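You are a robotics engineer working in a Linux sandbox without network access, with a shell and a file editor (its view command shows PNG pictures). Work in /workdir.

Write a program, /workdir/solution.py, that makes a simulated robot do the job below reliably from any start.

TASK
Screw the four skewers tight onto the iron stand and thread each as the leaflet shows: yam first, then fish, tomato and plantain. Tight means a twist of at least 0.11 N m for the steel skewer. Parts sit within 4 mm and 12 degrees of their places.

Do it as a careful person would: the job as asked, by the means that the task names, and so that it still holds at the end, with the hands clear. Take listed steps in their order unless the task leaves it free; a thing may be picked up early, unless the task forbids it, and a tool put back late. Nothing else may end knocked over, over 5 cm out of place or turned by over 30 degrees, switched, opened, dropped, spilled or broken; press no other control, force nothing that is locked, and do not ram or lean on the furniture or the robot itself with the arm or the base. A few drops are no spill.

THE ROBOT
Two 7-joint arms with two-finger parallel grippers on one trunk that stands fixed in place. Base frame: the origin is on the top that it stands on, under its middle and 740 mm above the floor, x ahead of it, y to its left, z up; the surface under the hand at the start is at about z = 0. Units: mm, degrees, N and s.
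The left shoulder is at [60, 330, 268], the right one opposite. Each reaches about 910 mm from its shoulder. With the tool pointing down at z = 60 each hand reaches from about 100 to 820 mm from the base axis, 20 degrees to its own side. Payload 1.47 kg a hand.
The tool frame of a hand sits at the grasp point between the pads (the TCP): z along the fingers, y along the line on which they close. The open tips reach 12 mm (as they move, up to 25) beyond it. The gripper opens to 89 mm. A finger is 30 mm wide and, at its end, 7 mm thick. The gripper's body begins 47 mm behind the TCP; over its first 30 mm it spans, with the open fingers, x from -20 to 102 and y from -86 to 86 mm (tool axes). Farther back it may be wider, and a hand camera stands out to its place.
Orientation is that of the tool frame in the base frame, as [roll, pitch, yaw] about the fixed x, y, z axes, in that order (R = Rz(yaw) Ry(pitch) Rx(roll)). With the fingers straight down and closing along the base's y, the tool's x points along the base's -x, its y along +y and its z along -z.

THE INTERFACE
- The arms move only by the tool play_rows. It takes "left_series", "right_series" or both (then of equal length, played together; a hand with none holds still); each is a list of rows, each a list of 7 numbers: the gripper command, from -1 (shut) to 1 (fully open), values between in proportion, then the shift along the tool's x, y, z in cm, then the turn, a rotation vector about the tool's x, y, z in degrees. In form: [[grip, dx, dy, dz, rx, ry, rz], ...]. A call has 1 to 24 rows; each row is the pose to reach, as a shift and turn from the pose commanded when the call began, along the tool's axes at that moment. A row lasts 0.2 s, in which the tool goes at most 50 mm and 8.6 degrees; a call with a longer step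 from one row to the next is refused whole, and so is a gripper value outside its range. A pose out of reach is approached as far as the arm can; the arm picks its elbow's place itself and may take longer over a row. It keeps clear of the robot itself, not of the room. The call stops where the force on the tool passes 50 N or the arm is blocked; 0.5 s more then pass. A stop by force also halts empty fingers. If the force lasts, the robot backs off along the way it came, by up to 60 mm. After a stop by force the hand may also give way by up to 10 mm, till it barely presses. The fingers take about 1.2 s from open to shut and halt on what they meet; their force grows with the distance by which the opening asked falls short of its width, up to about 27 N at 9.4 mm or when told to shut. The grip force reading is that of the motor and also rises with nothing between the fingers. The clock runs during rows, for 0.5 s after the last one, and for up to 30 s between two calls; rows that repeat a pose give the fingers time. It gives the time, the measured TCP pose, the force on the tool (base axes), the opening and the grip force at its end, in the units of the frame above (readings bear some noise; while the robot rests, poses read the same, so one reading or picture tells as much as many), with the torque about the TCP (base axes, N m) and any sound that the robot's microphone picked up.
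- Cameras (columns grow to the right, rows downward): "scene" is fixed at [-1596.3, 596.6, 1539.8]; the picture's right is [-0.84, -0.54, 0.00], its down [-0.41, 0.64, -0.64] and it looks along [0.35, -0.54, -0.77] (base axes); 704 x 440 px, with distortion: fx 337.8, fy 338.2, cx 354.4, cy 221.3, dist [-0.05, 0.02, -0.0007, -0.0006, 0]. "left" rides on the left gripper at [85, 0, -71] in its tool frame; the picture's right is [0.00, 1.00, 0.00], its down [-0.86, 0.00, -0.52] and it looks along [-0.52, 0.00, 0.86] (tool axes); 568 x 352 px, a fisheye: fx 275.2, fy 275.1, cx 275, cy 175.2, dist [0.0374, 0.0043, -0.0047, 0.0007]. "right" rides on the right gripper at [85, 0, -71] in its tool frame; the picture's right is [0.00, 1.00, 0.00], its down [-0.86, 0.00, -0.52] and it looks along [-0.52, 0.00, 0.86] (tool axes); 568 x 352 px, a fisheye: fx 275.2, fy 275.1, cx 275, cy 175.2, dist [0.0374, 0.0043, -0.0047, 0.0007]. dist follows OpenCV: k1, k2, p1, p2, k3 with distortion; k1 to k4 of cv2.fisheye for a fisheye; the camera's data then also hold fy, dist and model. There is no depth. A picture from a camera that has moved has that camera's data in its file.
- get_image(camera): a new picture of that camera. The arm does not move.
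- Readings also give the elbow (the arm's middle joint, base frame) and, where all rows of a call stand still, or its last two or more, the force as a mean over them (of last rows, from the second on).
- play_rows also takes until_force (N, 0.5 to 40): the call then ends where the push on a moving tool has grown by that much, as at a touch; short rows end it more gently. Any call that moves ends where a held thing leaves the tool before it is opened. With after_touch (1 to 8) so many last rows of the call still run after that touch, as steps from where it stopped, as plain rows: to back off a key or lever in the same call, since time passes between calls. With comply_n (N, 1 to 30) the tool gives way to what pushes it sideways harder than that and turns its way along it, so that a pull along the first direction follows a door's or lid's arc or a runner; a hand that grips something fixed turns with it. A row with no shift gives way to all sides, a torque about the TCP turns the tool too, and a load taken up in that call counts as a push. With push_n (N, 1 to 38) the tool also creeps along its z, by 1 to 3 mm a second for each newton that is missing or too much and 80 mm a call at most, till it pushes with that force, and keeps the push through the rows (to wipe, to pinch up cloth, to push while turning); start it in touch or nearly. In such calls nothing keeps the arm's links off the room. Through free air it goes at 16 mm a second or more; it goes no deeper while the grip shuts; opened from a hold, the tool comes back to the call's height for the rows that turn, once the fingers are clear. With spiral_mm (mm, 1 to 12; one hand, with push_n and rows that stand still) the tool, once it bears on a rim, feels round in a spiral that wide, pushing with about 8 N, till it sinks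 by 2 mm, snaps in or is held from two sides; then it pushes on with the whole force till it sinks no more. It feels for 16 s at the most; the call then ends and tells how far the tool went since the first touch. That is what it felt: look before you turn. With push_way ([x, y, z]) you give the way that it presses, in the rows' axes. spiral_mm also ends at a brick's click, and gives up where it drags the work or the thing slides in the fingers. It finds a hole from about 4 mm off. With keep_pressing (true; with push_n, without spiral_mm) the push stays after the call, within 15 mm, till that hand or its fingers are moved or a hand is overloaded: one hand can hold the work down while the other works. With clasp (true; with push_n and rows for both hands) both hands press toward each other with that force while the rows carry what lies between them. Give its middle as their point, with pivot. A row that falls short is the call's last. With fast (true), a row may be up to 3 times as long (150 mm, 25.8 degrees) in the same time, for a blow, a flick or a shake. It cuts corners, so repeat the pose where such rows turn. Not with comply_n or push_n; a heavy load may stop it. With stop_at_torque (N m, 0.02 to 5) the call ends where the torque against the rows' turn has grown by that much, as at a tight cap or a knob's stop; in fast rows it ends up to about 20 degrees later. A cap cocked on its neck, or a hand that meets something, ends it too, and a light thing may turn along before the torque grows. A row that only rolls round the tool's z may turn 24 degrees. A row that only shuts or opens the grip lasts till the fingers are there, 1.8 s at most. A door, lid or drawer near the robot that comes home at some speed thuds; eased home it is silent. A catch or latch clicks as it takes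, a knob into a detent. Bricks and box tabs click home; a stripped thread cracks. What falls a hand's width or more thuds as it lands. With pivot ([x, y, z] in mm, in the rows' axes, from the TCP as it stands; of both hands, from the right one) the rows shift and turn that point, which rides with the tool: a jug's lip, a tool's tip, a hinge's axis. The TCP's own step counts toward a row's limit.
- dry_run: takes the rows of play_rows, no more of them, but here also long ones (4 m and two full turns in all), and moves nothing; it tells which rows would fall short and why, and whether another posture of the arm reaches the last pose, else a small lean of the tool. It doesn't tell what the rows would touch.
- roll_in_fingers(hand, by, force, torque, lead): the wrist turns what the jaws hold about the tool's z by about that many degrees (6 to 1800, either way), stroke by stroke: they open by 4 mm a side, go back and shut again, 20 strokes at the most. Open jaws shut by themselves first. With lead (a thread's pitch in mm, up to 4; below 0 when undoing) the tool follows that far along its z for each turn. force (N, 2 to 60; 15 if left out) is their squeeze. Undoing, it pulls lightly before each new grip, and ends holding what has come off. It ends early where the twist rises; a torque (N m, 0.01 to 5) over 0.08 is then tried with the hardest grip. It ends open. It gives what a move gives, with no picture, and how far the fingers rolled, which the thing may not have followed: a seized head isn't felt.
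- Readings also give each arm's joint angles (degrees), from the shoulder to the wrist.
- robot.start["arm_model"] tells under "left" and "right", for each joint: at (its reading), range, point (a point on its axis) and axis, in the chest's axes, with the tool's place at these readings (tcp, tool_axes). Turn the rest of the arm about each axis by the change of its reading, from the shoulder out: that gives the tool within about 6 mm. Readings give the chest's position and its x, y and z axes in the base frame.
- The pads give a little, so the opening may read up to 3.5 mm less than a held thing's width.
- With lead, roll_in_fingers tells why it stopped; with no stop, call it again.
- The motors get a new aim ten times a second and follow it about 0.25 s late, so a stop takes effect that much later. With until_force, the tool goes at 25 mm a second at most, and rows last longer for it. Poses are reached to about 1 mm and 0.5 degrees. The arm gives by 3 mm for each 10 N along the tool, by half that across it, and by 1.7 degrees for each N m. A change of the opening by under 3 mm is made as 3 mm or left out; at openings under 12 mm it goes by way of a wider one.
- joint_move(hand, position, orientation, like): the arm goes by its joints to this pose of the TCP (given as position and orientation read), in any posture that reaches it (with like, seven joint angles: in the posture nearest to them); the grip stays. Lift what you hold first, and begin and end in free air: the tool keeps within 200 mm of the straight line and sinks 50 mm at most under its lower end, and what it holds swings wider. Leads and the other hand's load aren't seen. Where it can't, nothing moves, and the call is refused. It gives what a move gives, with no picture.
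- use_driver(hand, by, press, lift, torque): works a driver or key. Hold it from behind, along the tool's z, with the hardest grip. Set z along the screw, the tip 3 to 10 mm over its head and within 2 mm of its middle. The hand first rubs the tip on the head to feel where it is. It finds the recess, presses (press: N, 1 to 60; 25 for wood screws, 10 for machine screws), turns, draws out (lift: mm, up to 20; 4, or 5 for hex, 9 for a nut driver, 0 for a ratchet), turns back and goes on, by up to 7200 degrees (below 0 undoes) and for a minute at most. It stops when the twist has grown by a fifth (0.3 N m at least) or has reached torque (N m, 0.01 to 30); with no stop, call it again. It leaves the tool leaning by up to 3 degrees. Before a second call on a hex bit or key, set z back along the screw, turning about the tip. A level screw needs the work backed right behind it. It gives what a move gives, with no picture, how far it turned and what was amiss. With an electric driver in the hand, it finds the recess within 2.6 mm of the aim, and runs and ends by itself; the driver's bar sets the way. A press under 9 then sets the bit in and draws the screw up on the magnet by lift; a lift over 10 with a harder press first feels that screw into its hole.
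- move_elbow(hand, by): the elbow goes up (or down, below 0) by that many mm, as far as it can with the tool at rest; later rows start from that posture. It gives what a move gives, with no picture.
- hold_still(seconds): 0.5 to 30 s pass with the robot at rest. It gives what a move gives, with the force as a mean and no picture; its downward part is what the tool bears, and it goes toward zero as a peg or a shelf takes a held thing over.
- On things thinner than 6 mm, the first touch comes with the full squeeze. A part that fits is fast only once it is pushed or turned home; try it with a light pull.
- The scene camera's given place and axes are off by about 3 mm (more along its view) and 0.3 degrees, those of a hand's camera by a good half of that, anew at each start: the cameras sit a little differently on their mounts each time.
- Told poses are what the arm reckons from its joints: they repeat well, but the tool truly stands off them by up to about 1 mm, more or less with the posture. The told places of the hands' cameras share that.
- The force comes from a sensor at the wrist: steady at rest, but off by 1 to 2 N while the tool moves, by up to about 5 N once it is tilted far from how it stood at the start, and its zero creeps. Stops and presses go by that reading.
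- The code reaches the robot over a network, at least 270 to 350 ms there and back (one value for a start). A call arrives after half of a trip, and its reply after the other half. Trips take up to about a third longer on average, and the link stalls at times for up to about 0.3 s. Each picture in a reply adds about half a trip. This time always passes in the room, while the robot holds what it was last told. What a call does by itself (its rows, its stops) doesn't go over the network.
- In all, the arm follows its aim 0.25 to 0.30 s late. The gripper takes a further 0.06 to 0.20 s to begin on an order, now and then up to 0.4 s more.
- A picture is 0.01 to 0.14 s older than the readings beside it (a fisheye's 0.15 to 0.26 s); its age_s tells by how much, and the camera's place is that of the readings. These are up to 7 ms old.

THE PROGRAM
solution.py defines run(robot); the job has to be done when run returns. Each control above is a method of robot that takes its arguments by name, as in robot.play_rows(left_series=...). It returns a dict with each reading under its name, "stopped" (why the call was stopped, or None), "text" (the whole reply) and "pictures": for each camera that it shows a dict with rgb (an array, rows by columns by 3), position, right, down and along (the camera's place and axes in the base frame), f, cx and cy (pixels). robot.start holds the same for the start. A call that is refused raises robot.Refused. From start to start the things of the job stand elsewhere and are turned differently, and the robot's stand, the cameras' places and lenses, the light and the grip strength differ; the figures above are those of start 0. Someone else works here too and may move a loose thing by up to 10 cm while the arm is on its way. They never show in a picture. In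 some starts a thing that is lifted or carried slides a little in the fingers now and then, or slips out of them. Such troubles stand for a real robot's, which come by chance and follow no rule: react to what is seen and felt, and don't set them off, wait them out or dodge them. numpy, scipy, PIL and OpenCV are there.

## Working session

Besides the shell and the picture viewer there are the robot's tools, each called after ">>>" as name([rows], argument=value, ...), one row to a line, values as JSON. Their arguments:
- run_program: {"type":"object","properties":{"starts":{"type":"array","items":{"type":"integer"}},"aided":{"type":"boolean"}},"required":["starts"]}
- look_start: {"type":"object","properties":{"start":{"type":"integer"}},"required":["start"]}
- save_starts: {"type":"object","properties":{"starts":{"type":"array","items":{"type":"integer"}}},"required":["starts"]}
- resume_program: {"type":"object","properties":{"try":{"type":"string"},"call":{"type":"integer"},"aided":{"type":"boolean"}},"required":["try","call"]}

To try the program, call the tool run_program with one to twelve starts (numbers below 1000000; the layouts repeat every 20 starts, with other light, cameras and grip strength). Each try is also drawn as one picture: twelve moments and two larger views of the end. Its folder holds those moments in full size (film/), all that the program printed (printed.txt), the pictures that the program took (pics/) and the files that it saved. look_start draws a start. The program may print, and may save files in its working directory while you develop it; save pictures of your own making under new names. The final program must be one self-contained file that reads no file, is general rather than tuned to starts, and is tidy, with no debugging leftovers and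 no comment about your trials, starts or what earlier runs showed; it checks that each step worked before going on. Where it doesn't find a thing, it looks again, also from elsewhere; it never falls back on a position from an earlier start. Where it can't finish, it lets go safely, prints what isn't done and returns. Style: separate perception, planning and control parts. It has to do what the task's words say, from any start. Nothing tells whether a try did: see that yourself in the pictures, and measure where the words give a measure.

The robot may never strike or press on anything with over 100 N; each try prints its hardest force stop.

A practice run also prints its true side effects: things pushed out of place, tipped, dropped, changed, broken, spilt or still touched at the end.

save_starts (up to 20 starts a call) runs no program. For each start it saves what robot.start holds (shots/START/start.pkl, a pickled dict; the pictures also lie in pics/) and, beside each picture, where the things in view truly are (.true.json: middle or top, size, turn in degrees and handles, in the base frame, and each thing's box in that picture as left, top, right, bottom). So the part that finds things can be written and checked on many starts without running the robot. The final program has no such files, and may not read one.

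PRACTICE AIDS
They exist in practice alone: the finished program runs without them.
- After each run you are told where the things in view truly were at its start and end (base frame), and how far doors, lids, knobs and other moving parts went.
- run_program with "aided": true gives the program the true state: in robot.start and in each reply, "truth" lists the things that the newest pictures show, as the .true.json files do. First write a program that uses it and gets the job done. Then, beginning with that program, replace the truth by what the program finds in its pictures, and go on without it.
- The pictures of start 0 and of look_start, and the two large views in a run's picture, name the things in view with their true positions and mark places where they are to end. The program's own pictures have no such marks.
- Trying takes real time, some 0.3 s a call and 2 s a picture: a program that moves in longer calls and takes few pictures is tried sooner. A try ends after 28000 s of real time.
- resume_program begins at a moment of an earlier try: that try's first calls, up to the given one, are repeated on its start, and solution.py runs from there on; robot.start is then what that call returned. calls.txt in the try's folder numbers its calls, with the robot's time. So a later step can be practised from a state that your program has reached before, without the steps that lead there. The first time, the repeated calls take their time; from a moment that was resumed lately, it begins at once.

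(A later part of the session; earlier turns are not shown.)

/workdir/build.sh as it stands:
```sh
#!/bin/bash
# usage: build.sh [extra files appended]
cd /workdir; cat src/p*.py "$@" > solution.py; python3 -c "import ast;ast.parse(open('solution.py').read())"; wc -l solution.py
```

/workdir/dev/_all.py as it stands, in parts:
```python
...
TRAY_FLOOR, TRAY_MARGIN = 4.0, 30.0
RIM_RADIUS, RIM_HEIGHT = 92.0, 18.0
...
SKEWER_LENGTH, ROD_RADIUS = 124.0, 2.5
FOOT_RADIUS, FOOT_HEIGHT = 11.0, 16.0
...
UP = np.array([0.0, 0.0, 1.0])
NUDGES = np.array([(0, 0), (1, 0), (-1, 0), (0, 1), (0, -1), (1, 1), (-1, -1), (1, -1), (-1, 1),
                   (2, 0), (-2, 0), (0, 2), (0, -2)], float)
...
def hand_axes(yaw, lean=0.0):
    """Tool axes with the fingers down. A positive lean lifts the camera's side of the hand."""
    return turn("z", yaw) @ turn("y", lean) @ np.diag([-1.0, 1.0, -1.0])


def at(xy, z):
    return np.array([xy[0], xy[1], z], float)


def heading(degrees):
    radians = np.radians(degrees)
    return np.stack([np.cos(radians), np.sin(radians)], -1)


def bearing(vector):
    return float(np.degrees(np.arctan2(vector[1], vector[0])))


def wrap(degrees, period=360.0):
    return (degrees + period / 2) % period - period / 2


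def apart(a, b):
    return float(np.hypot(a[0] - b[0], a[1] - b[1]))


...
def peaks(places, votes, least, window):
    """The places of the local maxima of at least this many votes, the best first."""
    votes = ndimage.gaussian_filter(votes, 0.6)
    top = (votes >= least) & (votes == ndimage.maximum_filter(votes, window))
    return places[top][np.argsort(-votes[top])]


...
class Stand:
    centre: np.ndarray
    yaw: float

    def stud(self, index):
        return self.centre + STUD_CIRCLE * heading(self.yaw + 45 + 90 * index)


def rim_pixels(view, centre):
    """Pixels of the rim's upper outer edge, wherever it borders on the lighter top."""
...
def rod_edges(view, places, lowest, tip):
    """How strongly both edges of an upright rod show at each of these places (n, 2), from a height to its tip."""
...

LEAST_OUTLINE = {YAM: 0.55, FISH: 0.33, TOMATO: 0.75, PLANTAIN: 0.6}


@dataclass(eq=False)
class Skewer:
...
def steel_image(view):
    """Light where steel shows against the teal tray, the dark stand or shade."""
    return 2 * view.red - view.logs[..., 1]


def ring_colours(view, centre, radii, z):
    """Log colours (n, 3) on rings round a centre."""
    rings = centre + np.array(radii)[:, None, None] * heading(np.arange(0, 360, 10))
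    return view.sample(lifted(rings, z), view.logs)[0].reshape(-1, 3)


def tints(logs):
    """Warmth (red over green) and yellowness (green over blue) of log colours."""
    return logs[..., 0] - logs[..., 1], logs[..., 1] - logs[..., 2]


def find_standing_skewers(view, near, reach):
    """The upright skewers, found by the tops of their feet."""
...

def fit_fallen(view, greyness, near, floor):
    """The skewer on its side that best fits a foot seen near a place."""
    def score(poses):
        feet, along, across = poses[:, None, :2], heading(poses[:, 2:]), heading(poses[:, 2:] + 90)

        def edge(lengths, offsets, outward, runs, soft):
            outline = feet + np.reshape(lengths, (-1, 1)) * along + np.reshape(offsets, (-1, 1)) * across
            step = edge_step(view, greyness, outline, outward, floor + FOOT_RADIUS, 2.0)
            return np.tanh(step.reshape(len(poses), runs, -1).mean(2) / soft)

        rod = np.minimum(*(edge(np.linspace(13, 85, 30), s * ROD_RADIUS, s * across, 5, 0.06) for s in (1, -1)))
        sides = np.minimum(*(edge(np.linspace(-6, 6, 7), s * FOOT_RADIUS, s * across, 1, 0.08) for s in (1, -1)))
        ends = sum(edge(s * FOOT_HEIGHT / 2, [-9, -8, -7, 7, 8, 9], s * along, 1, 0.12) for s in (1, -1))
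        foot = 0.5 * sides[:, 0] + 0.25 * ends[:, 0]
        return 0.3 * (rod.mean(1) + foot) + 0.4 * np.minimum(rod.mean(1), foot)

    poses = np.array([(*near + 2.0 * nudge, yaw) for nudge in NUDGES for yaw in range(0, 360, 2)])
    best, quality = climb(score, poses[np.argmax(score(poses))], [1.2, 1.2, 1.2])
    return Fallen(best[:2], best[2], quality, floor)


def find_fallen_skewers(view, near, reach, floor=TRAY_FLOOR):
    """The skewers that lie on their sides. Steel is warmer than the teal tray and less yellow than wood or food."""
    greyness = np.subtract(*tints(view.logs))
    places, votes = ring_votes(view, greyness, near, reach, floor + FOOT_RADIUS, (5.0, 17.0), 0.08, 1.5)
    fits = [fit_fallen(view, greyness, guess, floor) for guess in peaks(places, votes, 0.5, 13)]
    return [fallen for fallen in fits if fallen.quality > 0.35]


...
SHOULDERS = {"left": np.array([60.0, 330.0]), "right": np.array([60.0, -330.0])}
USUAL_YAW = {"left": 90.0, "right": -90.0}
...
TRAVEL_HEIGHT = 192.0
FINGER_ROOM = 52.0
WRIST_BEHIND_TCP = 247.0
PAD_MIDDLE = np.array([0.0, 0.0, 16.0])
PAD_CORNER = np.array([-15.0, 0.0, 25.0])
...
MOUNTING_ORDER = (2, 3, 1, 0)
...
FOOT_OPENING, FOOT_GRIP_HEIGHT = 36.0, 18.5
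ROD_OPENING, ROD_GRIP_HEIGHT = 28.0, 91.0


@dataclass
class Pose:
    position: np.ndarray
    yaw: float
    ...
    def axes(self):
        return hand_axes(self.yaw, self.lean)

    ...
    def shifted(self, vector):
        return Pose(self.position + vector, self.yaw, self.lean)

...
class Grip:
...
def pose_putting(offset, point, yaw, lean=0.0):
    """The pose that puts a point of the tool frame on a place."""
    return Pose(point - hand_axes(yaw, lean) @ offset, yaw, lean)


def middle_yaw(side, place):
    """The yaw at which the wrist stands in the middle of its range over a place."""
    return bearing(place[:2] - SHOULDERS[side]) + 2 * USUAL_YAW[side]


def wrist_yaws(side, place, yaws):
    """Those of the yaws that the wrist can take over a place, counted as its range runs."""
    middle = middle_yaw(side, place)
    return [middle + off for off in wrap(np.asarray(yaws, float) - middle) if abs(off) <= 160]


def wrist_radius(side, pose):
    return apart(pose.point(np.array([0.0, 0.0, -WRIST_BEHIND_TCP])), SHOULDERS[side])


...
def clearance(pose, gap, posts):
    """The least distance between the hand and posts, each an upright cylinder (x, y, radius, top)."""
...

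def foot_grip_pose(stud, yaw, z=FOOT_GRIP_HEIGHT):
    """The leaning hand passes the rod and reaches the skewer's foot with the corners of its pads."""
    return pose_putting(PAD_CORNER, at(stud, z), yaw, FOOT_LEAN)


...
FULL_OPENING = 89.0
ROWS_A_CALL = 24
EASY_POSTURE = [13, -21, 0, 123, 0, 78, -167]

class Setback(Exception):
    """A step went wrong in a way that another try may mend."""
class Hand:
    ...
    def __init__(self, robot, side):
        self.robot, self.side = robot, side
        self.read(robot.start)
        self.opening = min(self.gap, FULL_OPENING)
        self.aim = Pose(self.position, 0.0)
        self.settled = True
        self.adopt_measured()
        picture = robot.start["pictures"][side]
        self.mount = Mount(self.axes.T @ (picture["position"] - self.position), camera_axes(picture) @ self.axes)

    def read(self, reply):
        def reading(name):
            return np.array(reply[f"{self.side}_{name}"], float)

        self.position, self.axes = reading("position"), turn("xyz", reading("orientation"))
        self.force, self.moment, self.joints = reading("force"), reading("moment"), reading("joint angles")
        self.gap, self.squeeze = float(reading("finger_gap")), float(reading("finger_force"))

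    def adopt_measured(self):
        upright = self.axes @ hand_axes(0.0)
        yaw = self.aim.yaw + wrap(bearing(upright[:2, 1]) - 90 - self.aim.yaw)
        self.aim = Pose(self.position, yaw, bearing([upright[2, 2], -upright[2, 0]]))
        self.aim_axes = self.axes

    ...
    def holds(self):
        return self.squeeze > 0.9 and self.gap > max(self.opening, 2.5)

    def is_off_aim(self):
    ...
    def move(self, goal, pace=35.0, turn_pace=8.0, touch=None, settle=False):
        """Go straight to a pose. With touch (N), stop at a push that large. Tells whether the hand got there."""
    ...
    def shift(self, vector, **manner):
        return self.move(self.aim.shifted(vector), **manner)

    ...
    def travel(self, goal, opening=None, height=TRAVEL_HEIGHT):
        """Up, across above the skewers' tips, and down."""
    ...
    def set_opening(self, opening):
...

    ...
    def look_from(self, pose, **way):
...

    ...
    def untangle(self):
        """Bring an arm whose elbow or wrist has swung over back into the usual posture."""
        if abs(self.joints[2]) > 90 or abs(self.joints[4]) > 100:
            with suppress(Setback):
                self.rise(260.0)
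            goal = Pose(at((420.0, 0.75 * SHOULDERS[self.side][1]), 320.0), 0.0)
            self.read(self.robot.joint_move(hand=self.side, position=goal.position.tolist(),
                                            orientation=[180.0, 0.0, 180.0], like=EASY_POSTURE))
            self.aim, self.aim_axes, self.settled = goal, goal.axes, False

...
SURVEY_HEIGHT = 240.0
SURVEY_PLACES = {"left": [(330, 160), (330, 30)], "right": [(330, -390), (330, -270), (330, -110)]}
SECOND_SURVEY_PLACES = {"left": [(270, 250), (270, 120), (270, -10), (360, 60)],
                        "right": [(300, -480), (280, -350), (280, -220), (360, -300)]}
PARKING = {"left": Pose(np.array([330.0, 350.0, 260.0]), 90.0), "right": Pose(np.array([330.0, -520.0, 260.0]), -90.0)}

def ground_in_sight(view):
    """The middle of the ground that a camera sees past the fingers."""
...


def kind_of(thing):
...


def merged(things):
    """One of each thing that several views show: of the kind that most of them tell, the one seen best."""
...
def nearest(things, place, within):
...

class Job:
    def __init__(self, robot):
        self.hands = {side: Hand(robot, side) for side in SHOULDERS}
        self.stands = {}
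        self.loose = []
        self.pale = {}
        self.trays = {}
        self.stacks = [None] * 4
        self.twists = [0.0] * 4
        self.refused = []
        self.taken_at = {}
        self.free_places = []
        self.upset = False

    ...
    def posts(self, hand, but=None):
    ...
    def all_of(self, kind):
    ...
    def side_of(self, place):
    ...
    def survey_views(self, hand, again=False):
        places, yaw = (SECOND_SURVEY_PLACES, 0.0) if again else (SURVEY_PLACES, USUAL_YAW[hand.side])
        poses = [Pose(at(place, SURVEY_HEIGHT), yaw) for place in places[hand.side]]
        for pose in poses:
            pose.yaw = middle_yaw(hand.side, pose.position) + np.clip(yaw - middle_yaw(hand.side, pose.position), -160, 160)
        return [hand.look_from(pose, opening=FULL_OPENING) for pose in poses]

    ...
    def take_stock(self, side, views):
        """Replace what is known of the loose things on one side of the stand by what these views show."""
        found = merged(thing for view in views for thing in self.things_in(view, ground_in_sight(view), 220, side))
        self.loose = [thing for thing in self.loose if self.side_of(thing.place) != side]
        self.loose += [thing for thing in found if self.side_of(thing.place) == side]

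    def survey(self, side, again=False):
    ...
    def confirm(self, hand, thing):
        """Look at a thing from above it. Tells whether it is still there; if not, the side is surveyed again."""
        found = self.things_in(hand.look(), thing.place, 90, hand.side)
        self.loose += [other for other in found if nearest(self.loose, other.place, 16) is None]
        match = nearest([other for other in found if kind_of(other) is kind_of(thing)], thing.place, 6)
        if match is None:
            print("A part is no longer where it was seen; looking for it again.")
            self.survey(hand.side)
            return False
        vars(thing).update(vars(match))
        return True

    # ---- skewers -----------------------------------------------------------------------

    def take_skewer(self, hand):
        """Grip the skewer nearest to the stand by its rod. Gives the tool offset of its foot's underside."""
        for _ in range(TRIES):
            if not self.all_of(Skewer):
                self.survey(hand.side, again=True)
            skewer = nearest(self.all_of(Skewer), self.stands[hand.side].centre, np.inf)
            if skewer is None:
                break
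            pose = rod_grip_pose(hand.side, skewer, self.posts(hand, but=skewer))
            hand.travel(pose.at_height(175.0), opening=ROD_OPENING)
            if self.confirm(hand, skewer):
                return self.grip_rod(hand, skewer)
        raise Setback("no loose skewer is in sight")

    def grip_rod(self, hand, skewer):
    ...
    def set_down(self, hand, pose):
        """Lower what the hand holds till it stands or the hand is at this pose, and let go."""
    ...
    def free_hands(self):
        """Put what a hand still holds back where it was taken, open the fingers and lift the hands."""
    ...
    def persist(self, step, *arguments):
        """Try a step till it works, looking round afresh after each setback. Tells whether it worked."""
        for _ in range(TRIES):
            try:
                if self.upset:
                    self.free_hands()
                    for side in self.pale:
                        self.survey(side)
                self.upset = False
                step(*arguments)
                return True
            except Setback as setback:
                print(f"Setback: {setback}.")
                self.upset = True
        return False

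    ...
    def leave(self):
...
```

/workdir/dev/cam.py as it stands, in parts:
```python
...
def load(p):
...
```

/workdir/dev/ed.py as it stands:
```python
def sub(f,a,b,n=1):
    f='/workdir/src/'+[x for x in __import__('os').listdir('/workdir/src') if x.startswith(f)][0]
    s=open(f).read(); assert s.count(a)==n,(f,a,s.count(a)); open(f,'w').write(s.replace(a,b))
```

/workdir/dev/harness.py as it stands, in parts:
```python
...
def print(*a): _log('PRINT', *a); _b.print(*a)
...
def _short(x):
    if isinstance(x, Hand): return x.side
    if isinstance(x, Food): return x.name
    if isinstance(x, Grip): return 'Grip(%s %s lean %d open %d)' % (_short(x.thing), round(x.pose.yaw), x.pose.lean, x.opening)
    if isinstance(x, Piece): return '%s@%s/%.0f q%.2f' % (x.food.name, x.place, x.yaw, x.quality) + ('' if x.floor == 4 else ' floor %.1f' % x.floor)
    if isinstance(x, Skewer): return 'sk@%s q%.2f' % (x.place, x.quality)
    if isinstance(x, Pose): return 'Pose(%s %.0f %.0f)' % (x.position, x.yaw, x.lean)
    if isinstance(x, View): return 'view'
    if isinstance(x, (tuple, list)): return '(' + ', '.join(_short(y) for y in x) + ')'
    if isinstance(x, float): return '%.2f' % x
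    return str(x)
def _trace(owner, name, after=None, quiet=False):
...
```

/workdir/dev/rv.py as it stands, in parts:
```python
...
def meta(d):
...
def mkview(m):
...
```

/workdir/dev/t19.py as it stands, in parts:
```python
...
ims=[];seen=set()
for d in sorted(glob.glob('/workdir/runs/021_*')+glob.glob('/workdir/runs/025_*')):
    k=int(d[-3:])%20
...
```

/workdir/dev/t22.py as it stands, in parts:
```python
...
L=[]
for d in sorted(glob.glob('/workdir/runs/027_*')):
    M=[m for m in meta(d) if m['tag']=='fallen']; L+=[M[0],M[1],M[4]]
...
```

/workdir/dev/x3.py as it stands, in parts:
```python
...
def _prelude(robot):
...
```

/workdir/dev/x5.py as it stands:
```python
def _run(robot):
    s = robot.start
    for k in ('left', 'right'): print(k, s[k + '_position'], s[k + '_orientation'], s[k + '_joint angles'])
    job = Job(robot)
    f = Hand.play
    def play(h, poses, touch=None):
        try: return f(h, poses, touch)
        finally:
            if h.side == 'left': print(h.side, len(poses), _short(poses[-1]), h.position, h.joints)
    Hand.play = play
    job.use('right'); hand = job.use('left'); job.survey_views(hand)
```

```bash
cd /workdir/dev && cat > e2.py <<'EOF'
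from ed import sub
# wrist winding
sub('p5','''        self.aim = Pose(self.position, 0.0)
        self.settled = True
''','''        self.settled = True
''')
sub('p5','''        upright = self.axes @ hand_axes(0.0)
        yaw = self.aim.yaw + wrap(bearing(upright[:2, 1]) - 90 - self.aim.yaw)
''','''        """Take the measured pose for the commanded one, with its yaw counted as the wrist is wound."""
        upright = self.axes @ hand_axes(0.0)
        wound = middle_yaw(self.side, self.position) + np.sign(USUAL_YAW[self.side]) * self.joints[6]
        yaw = wound + wrap(bearing(upright[:2, 1]) - 90 - wound)
''')
sub('p5','''an arm whose elbow or wrist has swung over back into the usual posture."""
        if abs(self.joints[2]) > 90 or abs(self.joints[4]) > 100:''','''an arm whose shoulder, elbow or wrist has swung over back into the usual posture."""
        if abs(self.joints[1]) > 80 or abs(self.joints[2]) > 90 or abs(self.joints[4]) > 100:''')
sub('p5','''            goal = Pose(at((420.0, 0.75 * SHOULDERS[self.side][1]), 320.0), 0.0)
            self.read(self.robot.joint_move(hand=self.side, position=goal.position.tolist(),
                                            orientation=[180.0, 0.0, 180.0], like=EASY_POSTURE))
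''','''            goal = Pose(at((420.0, 0.75 * SHOULDERS[self.side][1]), 320.0), USUAL_YAW[self.side])
            self.read(self.robot.joint_move(hand=self.side, position=goal.position.tolist(),
                                            orientation=[180.0, 0.0, -goal.yaw], like=EASY_POSTURE))
''')
sub('p5','78, -167]','78, -77]')
sub('p5','''        return self.squeeze > 0.9 and self.gap > max(self.opening, 2.5)
''','''        """Whether the fingers press on something. A reading that says no is checked by a second one."""
        def presses():
            return self.squeeze > 0.9 and self.gap > max(self.opening, 2.5)

        return presses() or self.play([self.aim] * 2) and presses()
''')
# perception
sub('p3','''    yaw: float
    quality: float
    floor: float = TRAY_FLOOR


@dataclass(eq=False)
class Piece''','''    yaw: float
    quality: float


@dataclass(eq=False)
class Piece''')
sub('p3','def fit_fallen(view, greyness, near, floor):','def fit_fallen(view, greyness, near):')
sub('p3','outward, floor + FOOT_RADIUS, 2.0)','outward, FALLEN_LEVEL, 2.0)')
sub('p3','quality, floor)\n\n\ndef find_fallen_skewers(view, near, reach, floor=TRAY_FLOOR):','quality)\n\n\ndef find_fallen_skewers(view, near, reach):')
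sub('p3','reach, floor + FOOT_RADIUS, (5.0','reach, FALLEN_LEVEL, (5.0')
sub('p3','''    fits = [fit_fallen(view, greyness, guess, floor) for guess in peaks(places, votes, 0.5, 13)]
    return [fallen for fallen in fits if fallen.quality > 0.35]
''','''    guesses = [guess for guess in peaks(places, votes, 0.5, 13)
               if abs(np.median(tints(ring_colours(view, guess, [3.0, 6.0], FALLEN_LEVEL))[0]) - 0.1) < 0.25]
    return [fallen for fallen in (fit_fallen(view, greyness, guess) for guess in guesses) if fallen.quality > 0.45]
''')
sub('p3','''PLANTAIN: 0.6}
''','''PLANTAIN: 0.6}
FALLEN_LEVEL = FOOT_RADIUS + TRAY_FLOOR / 2
''')
# planning
sub('p4','''ROD_OPENING, ROD_GRIP_HEIGHT = 28.0, 91.0
''','''ROD_OPENING, ROD_GRIP_HEIGHT = 28.0, 91.0

# A fallen skewer is laid on the bare top before the left shoulder, pointing at it, and is stood up there.
LAYING_PLACE, LAYING_YAW, STANDING_PLACE = np.array([590.0, 310.0]), 178.0, np.array([470.0, 310.0])
LYING_SLOPE, RAISING_LEAN, RAISING_HOLD = 5.5, 50.0, 48.0
''')
sub('p4','''def foot_grip_pose(''','''def fallen_grips(side, fallen, posts):
    """The ways for the upright hand to take a fallen skewer, the best first: by its foot, or along its rod."""
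    yaw = wrist_yaws(side, fallen.place, [fallen.yaw, fallen.yaw + 180])[0]
    grips = []
    for along, opening in ((-5.0, 34.0), (32.0, 18.0), (52.0, 18.0), (72.0, 18.0)):
        pose = Pose(at(fallen.place + along * heading(fallen.yaw), PAD_CORNER[2] + 2), yaw)
        grips.append(Grip(fallen, pose, opening, min(clearance(pose, opening, posts), 3.0) - along / 50))
    return sorted(grips, key=lambda grip: -grip.merit)


def laying_pose(side, fallen, pose):
    """The pose that lays a fallen skewer, held from this one, at the laying place."""
    turned = wrap(pose.yaw - fallen.yaw + 90) - 90
    yaw = reachable_yaw(side, LAYING_PLACE, LAYING_YAW + turned)
    foot = pose.axes.T @ at(fallen.place - pose.position[:2], 0.0)
    return pose_putting(foot, at(LAYING_PLACE, PAD_CORNER[2] + 2), yaw)


def raising_pose(fallen):
    """The hand leans over a lying skewer's tip and holds its rod with the corners of the pads."""
    hold = at(fallen.place + RAISING_HOLD * heading(fallen.yaw), 0.0)
    return pose_putting(PAD_CORNER, hold, LAYING_YAW + wrap(fallen.yaw - LAYING_YAW), RAISING_LEAN)


def foot_grip_pose(''')
sub('p4','''def wrist_radius(''','''def reachable_yaw(side, place, yaw):
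    middle = middle_yaw(side, place)
    return float(np.clip(yaw, middle - WRIST_RANGE, middle + WRIST_RANGE))


def wrist_radius(''')
sub('p4','abs(off) <= 160]','abs(off) <= WRIST_RANGE]')
sub('p4','WRIST_BEHIND_TCP = 247.0','WRIST_BEHIND_TCP, WRIST_RANGE = 247.0, 160.0')
# job
sub('p6','''        poses = [Pose(at(place, SURVEY_HEIGHT), yaw) for place in places[hand.side]]
        for pose in poses:
            pose.yaw = middle_yaw(hand.side, pose.position) + np.clip(yaw - middle_yaw(hand.side, pose.position), -160, 160)
''','''        poses = [Pose(at(place, SURVEY_HEIGHT), reachable_yaw(hand.side, place, yaw)) for place in places[hand.side]]
''')
sub('p6','''"left": [(270, 250), (270, 120), (270, -10), (360, 60)],''','''"left": [(450, 310), (270, 250), (270, 120), (270, -10), (360, 60)],''')
sub('p6','''PARKING = {''','''FALLEN_SURVEY_POSES = [Pose(np.array([x, y, SURVEY_HEIGHT]), yaw) for x, y, yaw in (
    (380, 30, 90), (330, 20, 180), (330, 160, 180), (380, 180, 90), (520, 260, 180))]
PARKING = {''')
sub('p6','''        self.refused = []
''','''        self.refused = []
        self.not_confirmed = []
''')
sub('p6','''        self.loose += [thing for thing in found if self.side_of(thing.place) == side]
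''','''        self.loose += [thing for thing in found if self.side_of(thing.place) == side and not self.is_mirage(thing)]

    def is_mirage(self, thing):
        """Whether closer looks have twice failed to show such a thing at this place."""
        return sum(kind_of(other) is kind_of(thing) and apart(other.place, thing.place) < 6
                   for other in self.not_confirmed) >= 2
''')
sub('p6','''            self.survey(hand.side)
            return False
''','''            self.not_confirmed.append(thing)
            self.survey(hand.side)
            return False
''')
sub('p6','''                    self.free_hands()
                    for side in self.pale:''','''                    self.free_hands()
                    self.not_confirmed.clear()
                    for side in self.pale:''')
sub('p6','''            skewer = nearest(self.all_of(Skewer), self.stands[hand.side].centre, np.inf)
            if skewer is None:
                break
''','''            if not self.all_of(Skewer):
                self.raise_fallen(hand)
            skewer = nearest(self.all_of(Skewer), self.stands[hand.side].centre, np.inf)
''')
sub('p6','''    # ---- skewers -----------------------------------------------------------------------
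''','''    # ---- a skewer that has fallen over --------------------------------------------------

    def fallen_in(self, view, near, reach):
        return [fallen for fallen in find_fallen_skewers(view, near, reach)
                if apart(fallen.place, self.stands["left"].centre) > RIM_RADIUS
                and nearest(self.loose, fallen.place, 20) is None]

    def sight_fallen(self, hand, place, yaw):
        """Look closely, along its rod, at a skewer thought to lie at a place; gives it, or None."""
        pose = Pose(at(place, 130.0), wrist_yaws(hand.side, place, [yaw, yaw + 180])[0])
        found = self.fallen_in(hand.look_from(pose, opening=FULL_OPENING), place, 30)
        return max((fallen for fallen in found if fallen.quality > 0.6), key=lambda fallen: fallen.quality, default=None)

    def find_fallen(self, hand):
        views = [hand.look_from(pose, opening=FULL_OPENING) for pose in FALLEN_SURVEY_POSES]
        found = [fallen for view in views for fallen in self.fallen_in(view, ground_in_sight(view), 200)]
        for guess in merged(found)[:3]:
            fallen = self.sight_fallen(hand, guess.place, guess.yaw)
            if fallen is not None:
                return fallen
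        raise Setback("no loose skewer is in sight")

    def close_on_fallen(self, hand, pose, opening):
        """Feel down round a fallen skewer and grip it. Tells whether the hand got low enough and holds it."""
        hand.travel(pose.shifted(45.0 * UP), opening=opening, height=TRAVEL_HEIGHT if pose.lean else 100.0)
        hand.move(pose, pace=4, touch=3.0)
        if hand.position[2] > pose.position[2] + 11:
            return False
        hand.shift(1.2 * UP)
        hand.set_opening(0.0)
        self.taken_at[hand.side] = hand.aim
        return hand.holds()

    def lay_ready(self, hand, fallen):
        """Carry a fallen skewer to the laying place; gives it as it then lies."""
        for grip in fallen_grips(hand.side, fallen, self.posts(hand)):
            if self.close_on_fallen(hand, grip.pose, grip.opening):
                goal = laying_pose(hand.side, fallen, grip.pose)
                hand.travel(goal.shifted(30.0 * UP))
                self.set_down(hand, goal)
                laid = self.sight_fallen(hand, LAYING_PLACE, LAYING_YAW)
                if laid is None:
                    raise Setback("the fallen skewer doesn't show where it was laid")
                return laid
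            hand.set_opening(grip.opening)
        raise Setback("the fingers find no hold on the fallen skewer")

    def raise_fallen(self, hand):
        """Take a fallen skewer with the hand leaning one way and stand it up with the hand leaning the other."""
        fallen = self.find_fallen(hand)
        print("A skewer has fallen over; standing it up again.")
        if apart(fallen.place, LAYING_PLACE) > 25 or abs(wrap(fallen.yaw - LAYING_YAW)) > 30:
            fallen = self.lay_ready(hand, fallen)
        if not self.close_on_fallen(hand, raising_pose(fallen), ROD_OPENING):
            raise Setback("the fingers missed the fallen skewer's rod")
        underside = at(fallen.place - FOOT_HEIGHT / 2 * heading(fallen.yaw), FOOT_RADIUS + 1.5)
        foot = hand.axes.T @ (underside - hand.position)
        goal = pose_putting(foot, at(STANDING_PLACE, 0.0), LAYING_YAW, RAISING_LEAN - 90 - LYING_SLOPE)
        hand.shift(60.0 * UP)
        hand.move(goal.shifted(30.0 * UP), settle=True)
        self.set_down(hand, goal.shifted(-5.0 * UP))
        self.loose.append(Skewer(STANDING_PLACE, 0.0, floor=0.0))

    # ---- skewers -----------------------------------------------------------------------
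''')
EOF
python3 e2.py; cat >> harness.py <<'EOF'
for _n in ('find_fallen', 'sight_fallen', 'lay_ready'): _trace(Job, _n)
_trace(Job, 'close_on_fallen', _state)
EOF
sed -i "s/^    if isinstance(x, Skewer)/    if isinstance(x, Fallen): return 'fallen@%s\/%.0f q%.2f' % (x.place, x.yaw, x.quality)\n&/" harness.py
cat > x6.py <<'EOF'
COUNT = 4
def _run(robot):
    job = _prelude(robot)
    job.survey('left')
    for index in MOUNTING_ORDER:
        job.persist(job.mount, index)
    job.leave(); print(job.twists)
EOF
python3 - <<'EOF'
import pickle,glob,numpy as np
from rv import middle_yaw
for f in sorted(glob.glob('/workdir/shots/*/start.pkl')):
    s=pickle.load(open(f,'rb'))
    print(f.split('/')[-2],*[(np.round(s[k+'_position']).astype(int).tolist(), int(s[k+'_joint angles'][6]), int(middle_yaw(k,np.array(s[k+'_position']))+(1 if k=='left' else -1)*s[k+'_joint angles'][6])) for k in ('left','right')])
EOF
```

```text
0 ([420, 194, 254], -154, 4) ([374, -115, 312], -141, -4)
1 ([440, 143, 282], -151, 2) ([428, -177, 264], -139, -17)
10 ([445, 127, 264], -150, 2) ([414, -207, 315], -138, -22)
11 ([433, 162, 277], -152, 2) ([432, -165, 289], -138, -17)
12 ([460, 270, 317], -154, 17) ([368, -133, 346], -139, -8)
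13 ([374, 116, 345], -138, 7) ([407, -220, 262], -137, -24)
14 ([363, 147, 339], -138, 10) ([462, -280, 267], -153, -19)
15 ([443, 134, 247], -151, 1) ([397, -237, 266], -137, -26)
16 ([376, 109, 305], -138, 6) ([416, -202, 290], -138, -21)
17 ([366, 138, 337], -138, 9) ([356, -165, 321], -138, -12)
18 ([447, 120, 264], -150, 1) ([363, -147, 327], -138, -10)
19 ([429, 175, 238], -153, 3) ([422, -189, 240], -138, -19)
2 ([448, 118, 252], -151, 0) ([360, -152, 343], -139, -10)
3 ([444, 271, 298], -149, 21) ([381, -90, 335], -141, -2)
300 ([426, 181, 282], -153, 3) ([451, -108, 283], -150, 0)
301 ([437, 153, 249], -152, 2) ([355, -166, 335], -137, -13)
302 ([428, 175, 257], -153, 3) ([362, -150, 334], -138, -10)
303 ([410, 216, 288], -135, 26) ([383, -82, 300], -141, -1)
304 ([425, 184, 304], -154, 4) ([408, -219, 271], -138, -24)
305 ([442, 136, 270], -151, 1) ([395, -241, 335], -138, -26)
306 ([446, 123, 272], -150, 1) ([427, -178, 246], -139, -18)
307 ([364, 144, 333], -138, 10) ([404, -226, 315], -138, -24)
308 ([380, 94, 300], -142, 1) ([362, -149, 332], -138, -10)
309 ([491, 366, 252], -147, 36) ([455, -87, 272], -148, 0)
310 ([460, 213, 286], -149, 13) ([421, -193, 298], -139, -20)
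311 ([370, 128, 323], -138, 8) ([414, -207, 316], -138, -22)
312 ([405, 224, 294], -156, 6) ([444, -129, 256], -150, -1)
313 ([432, 167, 242], -153, 3) ([400, -232, 268], -137, -26)
314 ([428, 173, 255], -153, 3) ([346, -184, 346], -138, -14)
315 ([434, 162, 263], -152, 2) ([448, -284, 267], -151, -21)
316 ([376, 109, 335], -138, 6) ([349, -178, 344], -138, -14)
317 ([363, 146, 326], -138, 10) ([429, -172, 256], -139, -17)
318 ([439, 146, 258], -152, 2) ([400, -233, 315], -138, -25)
319 ([357, 161, 319], -138, 12) ([408, -219, 325], -138, -23)
4 ([419, 196, 290], -154, 4) ([365, -141, 312], -137, -10)
5 ([374, 114, 343], -138, 6) ([355, -165, 318], -138, -12)
6 ([448, 114, 267], -150, 0) ([387, -253, 330], -139, -27)
7 ([364, 143, 310], -138, 10) ([460, -202, 250], -134, -27)
8 ([373, 120, 331], -138, 7) ([417, -201, 310], -138, -21)
9 ([400, 343, 313], -154, 28) ([390, -35, 304], -138, 0)
```

```bash
cd /workdir/dev && python3 - <<'EOF'
from ed import sub
sub('p6','pose = Pose(at(place, 130.0), wrist_yaws','pose = Pose(at(place, 165.0), wrist_yaws')
sub('p6',', opening=opening, height=TRAVEL_HEIGHT if pose.lean else 100.0)',', opening=opening)')
sub('p4','''        grips.append(Grip(fallen, pose, opening, min(clearance(pose, opening, posts), 3.0) - along / 50))
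''','''        room = clearance(pose, opening, posts)
        if room > 0.5:
            grips.append(Grip(fallen, pose, opening, min(room, 3.0) - along / 50))
''')
sub('p5','''        def presses():
            return self.squeeze > 0.9 and self.gap > max(self.opening, 2.5)

        return presses() or self.play([self.aim] * 2) and presses()
''','''        if not self.presses():
            self.play([self.aim] * 2)
        return self.presses()
''')
sub('p5','''    def holds(self):
''','''    def presses(self):
        return self.squeeze > 0.9 and self.gap > max(self.opening, 2.5)

    def holds(self):
''')
EOF
cd ..; ./build.sh dev/harness.py dev/x3.py dev/x6.py
```

```text
1683 solution.py
```

>>> run_program(starts=[480,483])

```text
start 480: the program ran to its end; ended at 2935 s after 1978 calls; force stops 0; side effects: none; picture: runs/029_start480/film.png
truly, at the start (base frame, mm): iron skewer stand middle [247.0, -154.0, 13.0], turned -84.0 degrees; yam chunk middle [209.0, 202.0, 15.0], turned -90.0 degrees; fish chunk middle [198.0, -312.0, 15.0], turned -90.0 degrees; cherry tomato middle [198.0, -378.0, 17.0], turned -90.0 degrees; plantain chunk middle [273.0, 202.0, 14.0], turned -90.0 degrees; yam chunk middle [209.0, 144.0, 15.0], turned -90.0 degrees; fish chunk middle [256.0, -312.0, 15.0], turned -90.0 degrees; cherry tomato middle [256.0, -378.0, 17.0], turned -90.0 degrees; plantain chunk middle [273.0, 144.0, 14.0], turned -90.0 degrees; yam chunk middle [209.0, 86.0, 15.0], turned -90.0 degrees; fish chunk middle [314.0, -312.0, 15.0], turned -90.0 degrees; cherry tomato middle [314.0, -378.0, 17.0], turned -90.0 degrees; plantain chunk middle [273.0, 86.0, 14.0], turned -90.0 degrees; yam chunk middle [209.0, 28.0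, 15.0], turned -90.0 degrees; fish chunk middle [372.0, -312.0, 15.0], turned -90.0 degrees; cherry tomato middle [372.0, -378.0, 17.0], turned -90.0 degrees
truly, at the end (base frame, mm): iron skewer stand middle [247.0, -154.0, 13.0], turned -84.0 degrees; yam chunk middle [210.0, 203.0, 15.0], turned -90.0 degrees; fish chunk middle [198.0, -312.0, 15.0], turned -90.0 degrees; cherry tomato middle [198.0, -378.0, 17.0], turned -90.0 degrees; plantain chunk middle [274.0, 203.0, 14.0], turned -90.0 degrees; yam chunk middle [210.0, 145.0, 15.0], turned -90.0 degrees; fish chunk middle [256.0, -312.0, 15.0], turned -90.0 degrees; cherry tomato middle [256.0, -378.0, 17.0], turned -90.0 degrees; plantain chunk middle [271.0, 146.0, 14.0], turned -90.0 degrees; yam chunk middle [210.0, 87.0, 15.0], turned -90.0 degrees; fish chunk middle [314.0, -312.0, 15.0], turned -90.0 degrees; cherry tomato middle [314.0, -378.0, 17.0], turned -90.0 degrees; plantain chunk middle [274.0, 87.0, 14.0], turned -90.0 degrees; yam chunk middle [210.0, 29.0, 15.0], turned -90.0 degrees; fish chunk middle [372.0, -312.0, 15.0], turned -90.0 degrees; cherry tomato middle [372.0, -378.0, 17.0], turned -90.0 degrees
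here it was seen; looking for it again.
Setback: no loose skewer is in sight.
A part is no longer where it was seen; looking for it again.
A part is no longer where it was seen; looking for it again.
A part is no longer where it was seen; looking for it again.
A part is no longer where it was seen; looking for it again.
A part is no longer where it was seen; looking for it again.
Setback: no loose skewer is in sight.
A part is no longer where it was seen; looking for it again.
A part is no longer where it was seen; looking for it again.
A part is no longer where it was seen; looking for it again.
A part is no longer where it was seen; looking for it again.
A part is no longer where it was seen; looking for it again.
Setback: no loose skewer is in sight.
A part is no longer where it was seen; looking for it again.
A part is no longer where it was seen; looking for it again.
A part is no longer where it was seen; looking for it again.
A part is no longer where it was seen; looking for it again.
A part is no longer where it was seen; looking for it again.
Setback: no loose skewer is in sight.
A part is no longer where it was seen; looking for it again.
A part is no longer where it was seen; looking for it again.
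A part is no longer where it was seen; looking for it again.
A part is no longer where it was seen; looking for it again.
A part is no longer where it was seen; looking for it again.
Setback: no loose skewer is in sight.
A part is no longer where it was seen; looking for it again.
A part is no longer where it was seen; looking for it again.
A part is no longer where it was seen; looking for it again.
A part is no longer where it was seen; looking for it again.
A part is no longer where it was seen; looking for it again.
Setback: no loose skewer is in sight.
A part is no longer where it was seen; looking for it again.
A part is no longer where it was seen; looking for it again.
A part is no longer where it was seen; looking for it again.
A part is no longer where it was seen; looking for it again.
A part is no longer where it was seen; looking for it again.
Setback: no loose skewer is in sight.
A part is no longer where it was seen; looking for it again.
A part is no longer where it was seen; looking for it again.
A part is no longer where it was seen; looking for it again.
A part is no longer where it was seen; looking for it again.
A part is no longer where it was seen; looking for it again.
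Setback: no loose skewer is in sight.
[0.0, 0.0, 0.0, 0.0]

start 483: the program ran to its end; ended at 1026 s after 614 calls; force stops 0; side effects: none; picture: runs/029_start483/film.png
truly, at the start (base frame, mm): iron skewer stand middle [302.0, -120.0, 13.0], turned -91.0 degrees; yam chunk middle [259.0, 202.0, 15.0], turned -90.0 degrees; fish chunk middle [252.0, -303.0, 15.0], turned -98.0 degrees; cherry tomato middle [243.0, -368.0, 17.0], turned -98.0 degrees; plantain chunk middle [323.0, 202.0, 14.0], turned -90.0 degrees; yam chunk middle [259.0, 144.0, 15.0], turned -90.0 degrees; fish chunk middle [310.0, -311.0, 15.0], turned -98.0 degrees; cherry tomato middle [301.0, -376.0, 17.0], turned -98.0 degrees; plantain chunk middle [323.0, 144.0, 14.0], turned -90.0 degrees; yam chunk middle [259.0, 86.0, 15.0], turned -90.0 degrees; fish chunk middle [367.0, -319.0, 15.0], turned -98.0 degrees; cherry tomato middle [358.0, -384.0, 17.0], turned -98.0 degrees; plantain chunk middle [323.0, 86.0, 14.0], turned -90.0 degrees; yam chunk middle [259.0, 28.0, 15.0], turned -90.0 degrees; fish chunk middle [425.0, -327.0, 15.0], turned -98.0 degrees; cherry tomato middle [416.0, -392.0, 17.0], turned -98.0 degrees
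truly, at the end (base frame, mm): iron skewer stand middle [302.0, -120.0, 13.0], turned -91.0 degrees; yam chunk middle [259.0, 202.0, 15.0], turned -90.0 degrees; fish chunk middle [252.0, -303.0, 15.0], turned -98.0 degrees; cherry tomato middle [243.0, -368.0, 17.0], turned -98.0 degrees; plantain chunk middle [323.0, 202.0, 14.0], turned -90.0 degrees; yam chunk middle [259.0, 144.0, 15.0], turned -90.0 degrees; fish chunk middle [310.0, -311.0, 15.0], turned -98.0 degrees; cherry tomato middle [301.0, -376.0, 17.0], turned -98.0 degrees; plantain chunk middle [323.0, 144.0, 14.0], turned -90.0 degrees; yam chunk middle [259.0, 86.0, 15.0], turned -90.0 degrees; fish chunk middle [367.0, -319.0, 15.0], turned -98.0 degrees; cherry tomato middle [358.0, -384.0, 17.0], turned -98.0 degrees; plantain chunk middle [321.0, 84.0, 14.0], turned -91.0 degrees; yam chunk middle [259.0, 28.0, 15.0], turned -90.0 degrees; fish chunk middle [425.0, -327.0, 15.0], turned -98.0 degrees; cherry tomato middle [416.0, -392.0, 17.0], turned -98.0 degrees
Setback: the fingers missed the skewer.
Setback: the fingers missed the skewer.
Setback: the fingers missed the skewer.
Setback: the fingers missed the skewer.
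Setback: the fingers missed the skewer.
Setback: the fingers missed the skewer.
Setback: the fingers missed the skewer.
Setback: the fingers missed the skewer.
Setback: the fingers missed the skewer.
Setback: the fingers missed the skewer.
Setback: the fingers missed the skewer.
A part is no longer where it was seen; looking for it again.
Setback: the fingers missed the skewer.
Setback: the fingers missed the skewer.
Setback: the fingers missed the skewer.
Setback: the fingers missed the skewer.
Setback: the fingers missed the skewer.
Setback: the fingers missed the skewer.
Setback: the fingers missed the skewer.
Setback: the fingers missed the skewer.
Setback: the fingers missed the skewer.
[0.0, 0.0, 0.0, 0.0]
```

```bash
cd /workdir/dev && grep -h "confirm" ../runs/029_start480/log.txt | head -8 | cut -c1-100; grep -h "confirm" ../runs/029_start483/log.txt | head -4 | cut -c1-100; cat > t23.py <<'EOF'
from rv import *
import pickle
def cands(view, near, reach):
    steel, z = steel_image(view), TRAY_FLOOR + FOOT_HEIGHT
    out=[]
    grey=np.subtract(*tints(view.logs))
    for s in find_standing_skewers(view,near,reach):
        rod = rod_edges(view, s.place + 0.75 * NUDGES, z + 5, TRAY_FLOOR + SKEWER_LENGTH).max()
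        f=fit_fallen(view,grey,s.place)
        rel=wrap(f.yaw-bearing(s.place-view.place[:2]))
        l=ring_colours(view,s.place,[5.,7.,9.],z)[:,0]
        out.append((s.place,s.quality,rod,f.quality,rel,np.mean(np.abs(l-np.median(l))<0.15)))
    return out
T=[];F=[]
for d in sorted(glob.glob('/workdir/runs/025_*')+glob.glob('/workdir/runs/021_*')):
    if d[-3:] in('469',): continue
    M=[m for m in meta(d) if m['side']=='left']
    sv=[m for m in M if m['tag']=='survey_views'][:2]+[m for m in M if m['tag']=='confirm'][:3]
    for m in sv:
        v=mkview(m)
        for c in cands(v,ground_in_sight(v),220 if m['tag']!='confirm' else 70):
            if 320<c[0][0]<400 and c[0][1]>-40: T.append(c[1:]+(m['tag']=='confirm',))
for d in sorted(glob.glob('/workdir/runs/029_*'))+['/workdir/runs/025_start462']+sorted(glob.glob('/workdir/runs/027_*'))[1:2]+sorted(glob.glob('/workdir/runs/027_*'))[4:]:
    M=[m for m in meta(d) if m['side']=='left' and m['n']>(290 if '462' in d else 95) and m['tag'] in('survey_views','confirm','fallen')][:24]
    for m in M:
        v=mkview(m)
        for c in cands(v,ground_in_sight(v),220):
            if c[0][1]>-60: F.append(c[1:]+(m['tag']=='confirm',))
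T=np.array(T);F=np.array(F)
print('cols: disc rod fallen rel even confirm')
for n,A in (('true',T),('false',F)):
    print(n,len(A)); print(np.percentile(A,[0,2,10,50,90,98,100],axis=0))
print(T[np.argsort(T[:,1])[:10]]); print(F[np.argsort(-F[:,4])[:10]])
EOF
python3 t23.py
```

```text
 216.0 #118 confirm (left, sk@[332.   9.] q0.93) -> False 
 226.2 #126 confirm (left, sk@[361.  104.9] q0.59) -> False 
 236.3 #134 confirm (left, sk@[361.2 105.1] q0.55) -> False 
 268.2 #156 confirm (left, sk@[333.1   8.7] q0.91) -> False 
 299.8 #178 confirm (left, sk@[321.7 137. ] q0.84) -> False 
 332.4 #199 confirm (left, sk@[362.2 105.1] q0.60) -> False 
 364.4 #221 confirm (left, sk@[332.9   9.5] q0.94) -> False 
 374.4 #229 confirm (left, sk@[361.2 105.4] q0.62) -> False 
 202.8 #100 confirm (left, sk@[360.2 218.1] q0.86) -> True 
 244.3 #126 confirm (left, sk@[360.  218.1] q0.83) -> True 
 286.2 #152 confirm (left, sk@[360.3 218.1] q0.85) -> True 
 328.8 #178 confirm (left, sk@[359.9 218.4] q0.87) -> True 
cols: disc rod fallen rel even confirm
true 246
[[   0.55    0.63    0.27 -178.08    0.08    0.  ]
 [   0.6     0.68    0.28 -175.54    0.1     0.  ]
 [   0.69    0.73    0.33 -173.07    0.2     0.  ]
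 [   0.84    0.82    0.45    4.07    0.62    1.  ]
 [   0.98    0.89    0.58  135.08    0.85    1.  ]
 [   0.99    0.92    0.7   173.76    0.87    1.  ]
 [   0.99    0.95    0.75  178.47    0.88    1.  ]]
false 53
[[   0.55    0.05    0.43 -152.5     0.28    0.  ]
 [   0.55    0.05    0.45 -151.13    0.29    0.  ]
 [   0.76    0.07    0.54  -91.4     0.38    0.  ]
 [   0.85    0.11    0.84   46.82    0.47    0.  ]
 [   0.91    0.55    0.95   97.68    0.62    1.  ]
 [   0.94    0.63    0.96   97.9     0.77    1.  ]
 [   0.96    0.87    0.96  125.43    0.83    1.  ]]
[[   0.82    0.63    0.28  153.02    0.85    0.  ]
 [   0.85    0.63    0.57    0.77    0.22    0.  ]
 [   0.88    0.64    0.55   -1.24    0.65    0.  ]
 [   0.68    0.66    0.5   171.17    0.12    1.  ]
 [   0.83    0.67    0.69   -1.93    0.29    1.  ]
 [   0.8     0.68    0.62   -1.33    0.53    1.  ]
 [   0.86    0.69    0.52   -1.43    0.63    1.  ]
 [   0.82    0.69    0.75   -1.46    0.59    1.  ]
 [   0.87    0.69    0.28    0.79    0.72    0.  ]
 [   0.95    0.69    0.43 -173.98    0.87    0.  ]]
[[ 0.91  0.09  0.81 60.43  0.83  0.  ]
 [ 0.81  0.33  0.54 30.25  0.77  0.  ]
 [ 0.84  0.05  0.78 70.12  0.76  0.  ]
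 [ 0.87  0.06  0.81 70.93  0.75  0.  ]
 [ 0.89  0.14  0.96 96.57  0.68  0.  ]
 [ 0.91  0.11  0.84 54.68  0.62  0.  ]
 [ 0.82  0.11  0.86 96.7   0.61  0.  ]
 [ 0.82  0.1   0.87 97.41  0.61  0.  ]
 [ 0.83  0.09  0.88 97.41  0.6   0.  ]
 [ 0.85  0.05  0.75 35.18  0.59  0.  ]]
```

```bash
cd /workdir/dev && python3 - <<'EOF'
from ed import sub
sub('p3','''        around = np.percentile(tints(ring_colours(view, centre, [15.0], z))[0], 75)
        if quality > 0.55 and -0.12 < warmth < 0.25 and yellowness < 0.35:
            rod = rod_edges(view, centre + 0.75 * NUDGES, z + 5, TRAY_FLOOR + SKEWER_LENGTH).max()
            if rod > 0.5 or quality > 0.8 and around < warmth - 0.05:
                found.append(Skewer(centre, quality))
''','''        if quality > 0.55 and -0.12 < warmth < 0.25 and yellowness < 0.35:
            if rod_edges(view, centre + 0.75 * NUDGES, z + 5, TRAY_FLOOR + SKEWER_LENGTH).max() > 0.5:
                found.append(Skewer(centre, quality))
''')
sub('p6','''                    self.not_confirmed.clear()
''','')
sub('p6','''                return fallen
        raise Setback("no loose''','''                return fallen
        self.not_confirmed.clear()
        raise Setback("no loose''')
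sub('p6','''                raise Setback(f"no loose {food.name}''','''                self.not_confirmed.clear()
                raise Setback(f"no loose {food.name}''')
sub('p6','''            raise Setback("the fingers missed the skewer")''','''            self.not_confirmed.append(skewer)
            raise Setback("the fingers missed the skewer")''')
sub('p6','''foot's underside."""
        for _ in range(TRIES):''','''foot's underside."""
        for _ in range(2 * TRIES):''')
sub('p6','''                return self.grip_rod(hand, skewer)
        raise Setback("no loose skewer is in sight")''','''                return self.grip_rod(hand, skewer)
        raise Setback("no skewer stays where it was seen")''')
EOF
cat > x6.py <<'EOF'
COUNT = 4
def _run(robot):
    job = _prelude(robot)
    job.survey('left')
    for index in MOUNTING_ORDER:
        if not job.persist(job.mount, index): break
    job.leave(); print(job.twists)
TRIES = 3
EOF
cd ..; ./build.sh dev/harness.py dev/x3.py dev/x6.py
```

```text
1684 solution.py
```

>>> run_program(starts=[480], aided=true)

```text
start 480: the program ran to its end; ended at 509 s after 253 calls; force stops 3, the hardest at 50 N; side effects: none; picture: runs/030_start480/film.png
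truly, at the start (base frame, mm): iron skewer stand middle [247.0, -154.0, 13.0], turned -84.0 degrees; yam chunk middle [209.0, 202.0, 15.0], turned -90.0 degrees; fish chunk middle [198.0, -312.0, 15.0], turned -90.0 degrees; cherry tomato middle [198.0, -378.0, 17.0], turned -90.0 degrees; plantain chunk middle [273.0, 202.0, 14.0], turned -90.0 degrees; yam chunk middle [209.0, 144.0, 15.0], turned -90.0 degrees; fish chunk middle [256.0, -312.0, 15.0], turned -90.0 degrees; cherry tomato middle [256.0, -378.0, 17.0], turned -90.0 degrees; plantain chunk middle [273.0, 144.0, 14.0], turned -90.0 degrees; yam chunk middle [209.0, 86.0, 15.0], turned -90.0 degrees; fish chunk middle [314.0, -312.0, 15.0], turned -90.0 degrees; cherry tomato middle [314.0, -378.0, 17.0], turned -90.0 degrees; plantain chunk middle [273.0, 86.0, 14.0], turned -90.0 degrees; yam chunk middle [209.0, 28.0, 15.0], turned -90.0 degrees; fish chunk middle [372.0, -312.0, 15.0], turned -90.0 degrees; cherry tomato middle [372.0, -378.0, 17.0], turned -90.0 degrees
truly, at the end (base frame, mm): iron skewer stand middle [247.0, -154.0, 13.0], turned -84.0 degrees; yam chunk middle [208.0, 204.0, 15.0], turned -90.0 degrees; fish chunk middle [198.0, -312.0, 15.0], turned -90.0 degrees; cherry tomato middle [198.0, -378.0, 17.0], turned -90.0 degrees; plantain chunk middle [272.0, 204.0, 14.0], turned -90.0 degrees; yam chunk middle [207.0, 145.0, 15.0], turned -90.0 degrees; fish chunk middle [256.0, -312.0, 15.0], turned -90.0 degrees; cherry tomato middle [256.0, -378.0, 17.0], turned -90.0 degrees; plantain chunk middle [272.0, 146.0, 14.0], turned -90.0 degrees; yam chunk middle [208.0, 88.0, 15.0], turned -90.0 degrees; fish chunk middle [314.0, -312.0, 15.0], turned -90.0 degrees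; cherry tomato middle [314.0, -378.0, 17.0], turned -90.0 degrees; plantain chunk middle [272.0, 88.0, 14.0], turned -90.0 degrees; yam chunk middle [208.0, 30.0, 15.0], turned -90.0 degrees; fish chunk middle [372.0, -312.0, 15.0], turned -90.0 degrees; cherry tomato middle [372.0, -378.0, 17.0], turned -90.0 degrees
A skewer has fallen over; standing it up again.
Setback: the left hand stopped in row 2 (left hand): the force on the tool passed its limit at 50 N (the readings are from after the stop); the commanded pose is now the measured one.
A skewer has fallen over; standing it up again.
Setback: the left hand stopped in row 3 (left hand): the force on the tool passed its limit at 50 N (the readings are from after the stop); the commanded pose is now the measured one.
A skewer has fallen over; standing it up again.
Setback: the left hand stopped in row 2 (left hand): the force on the tool passed its limit at 50 N (the readings are from after the stop); the commanded pose is now the measured one.
[0.0, 0.0, 0.0, 0.0]
```

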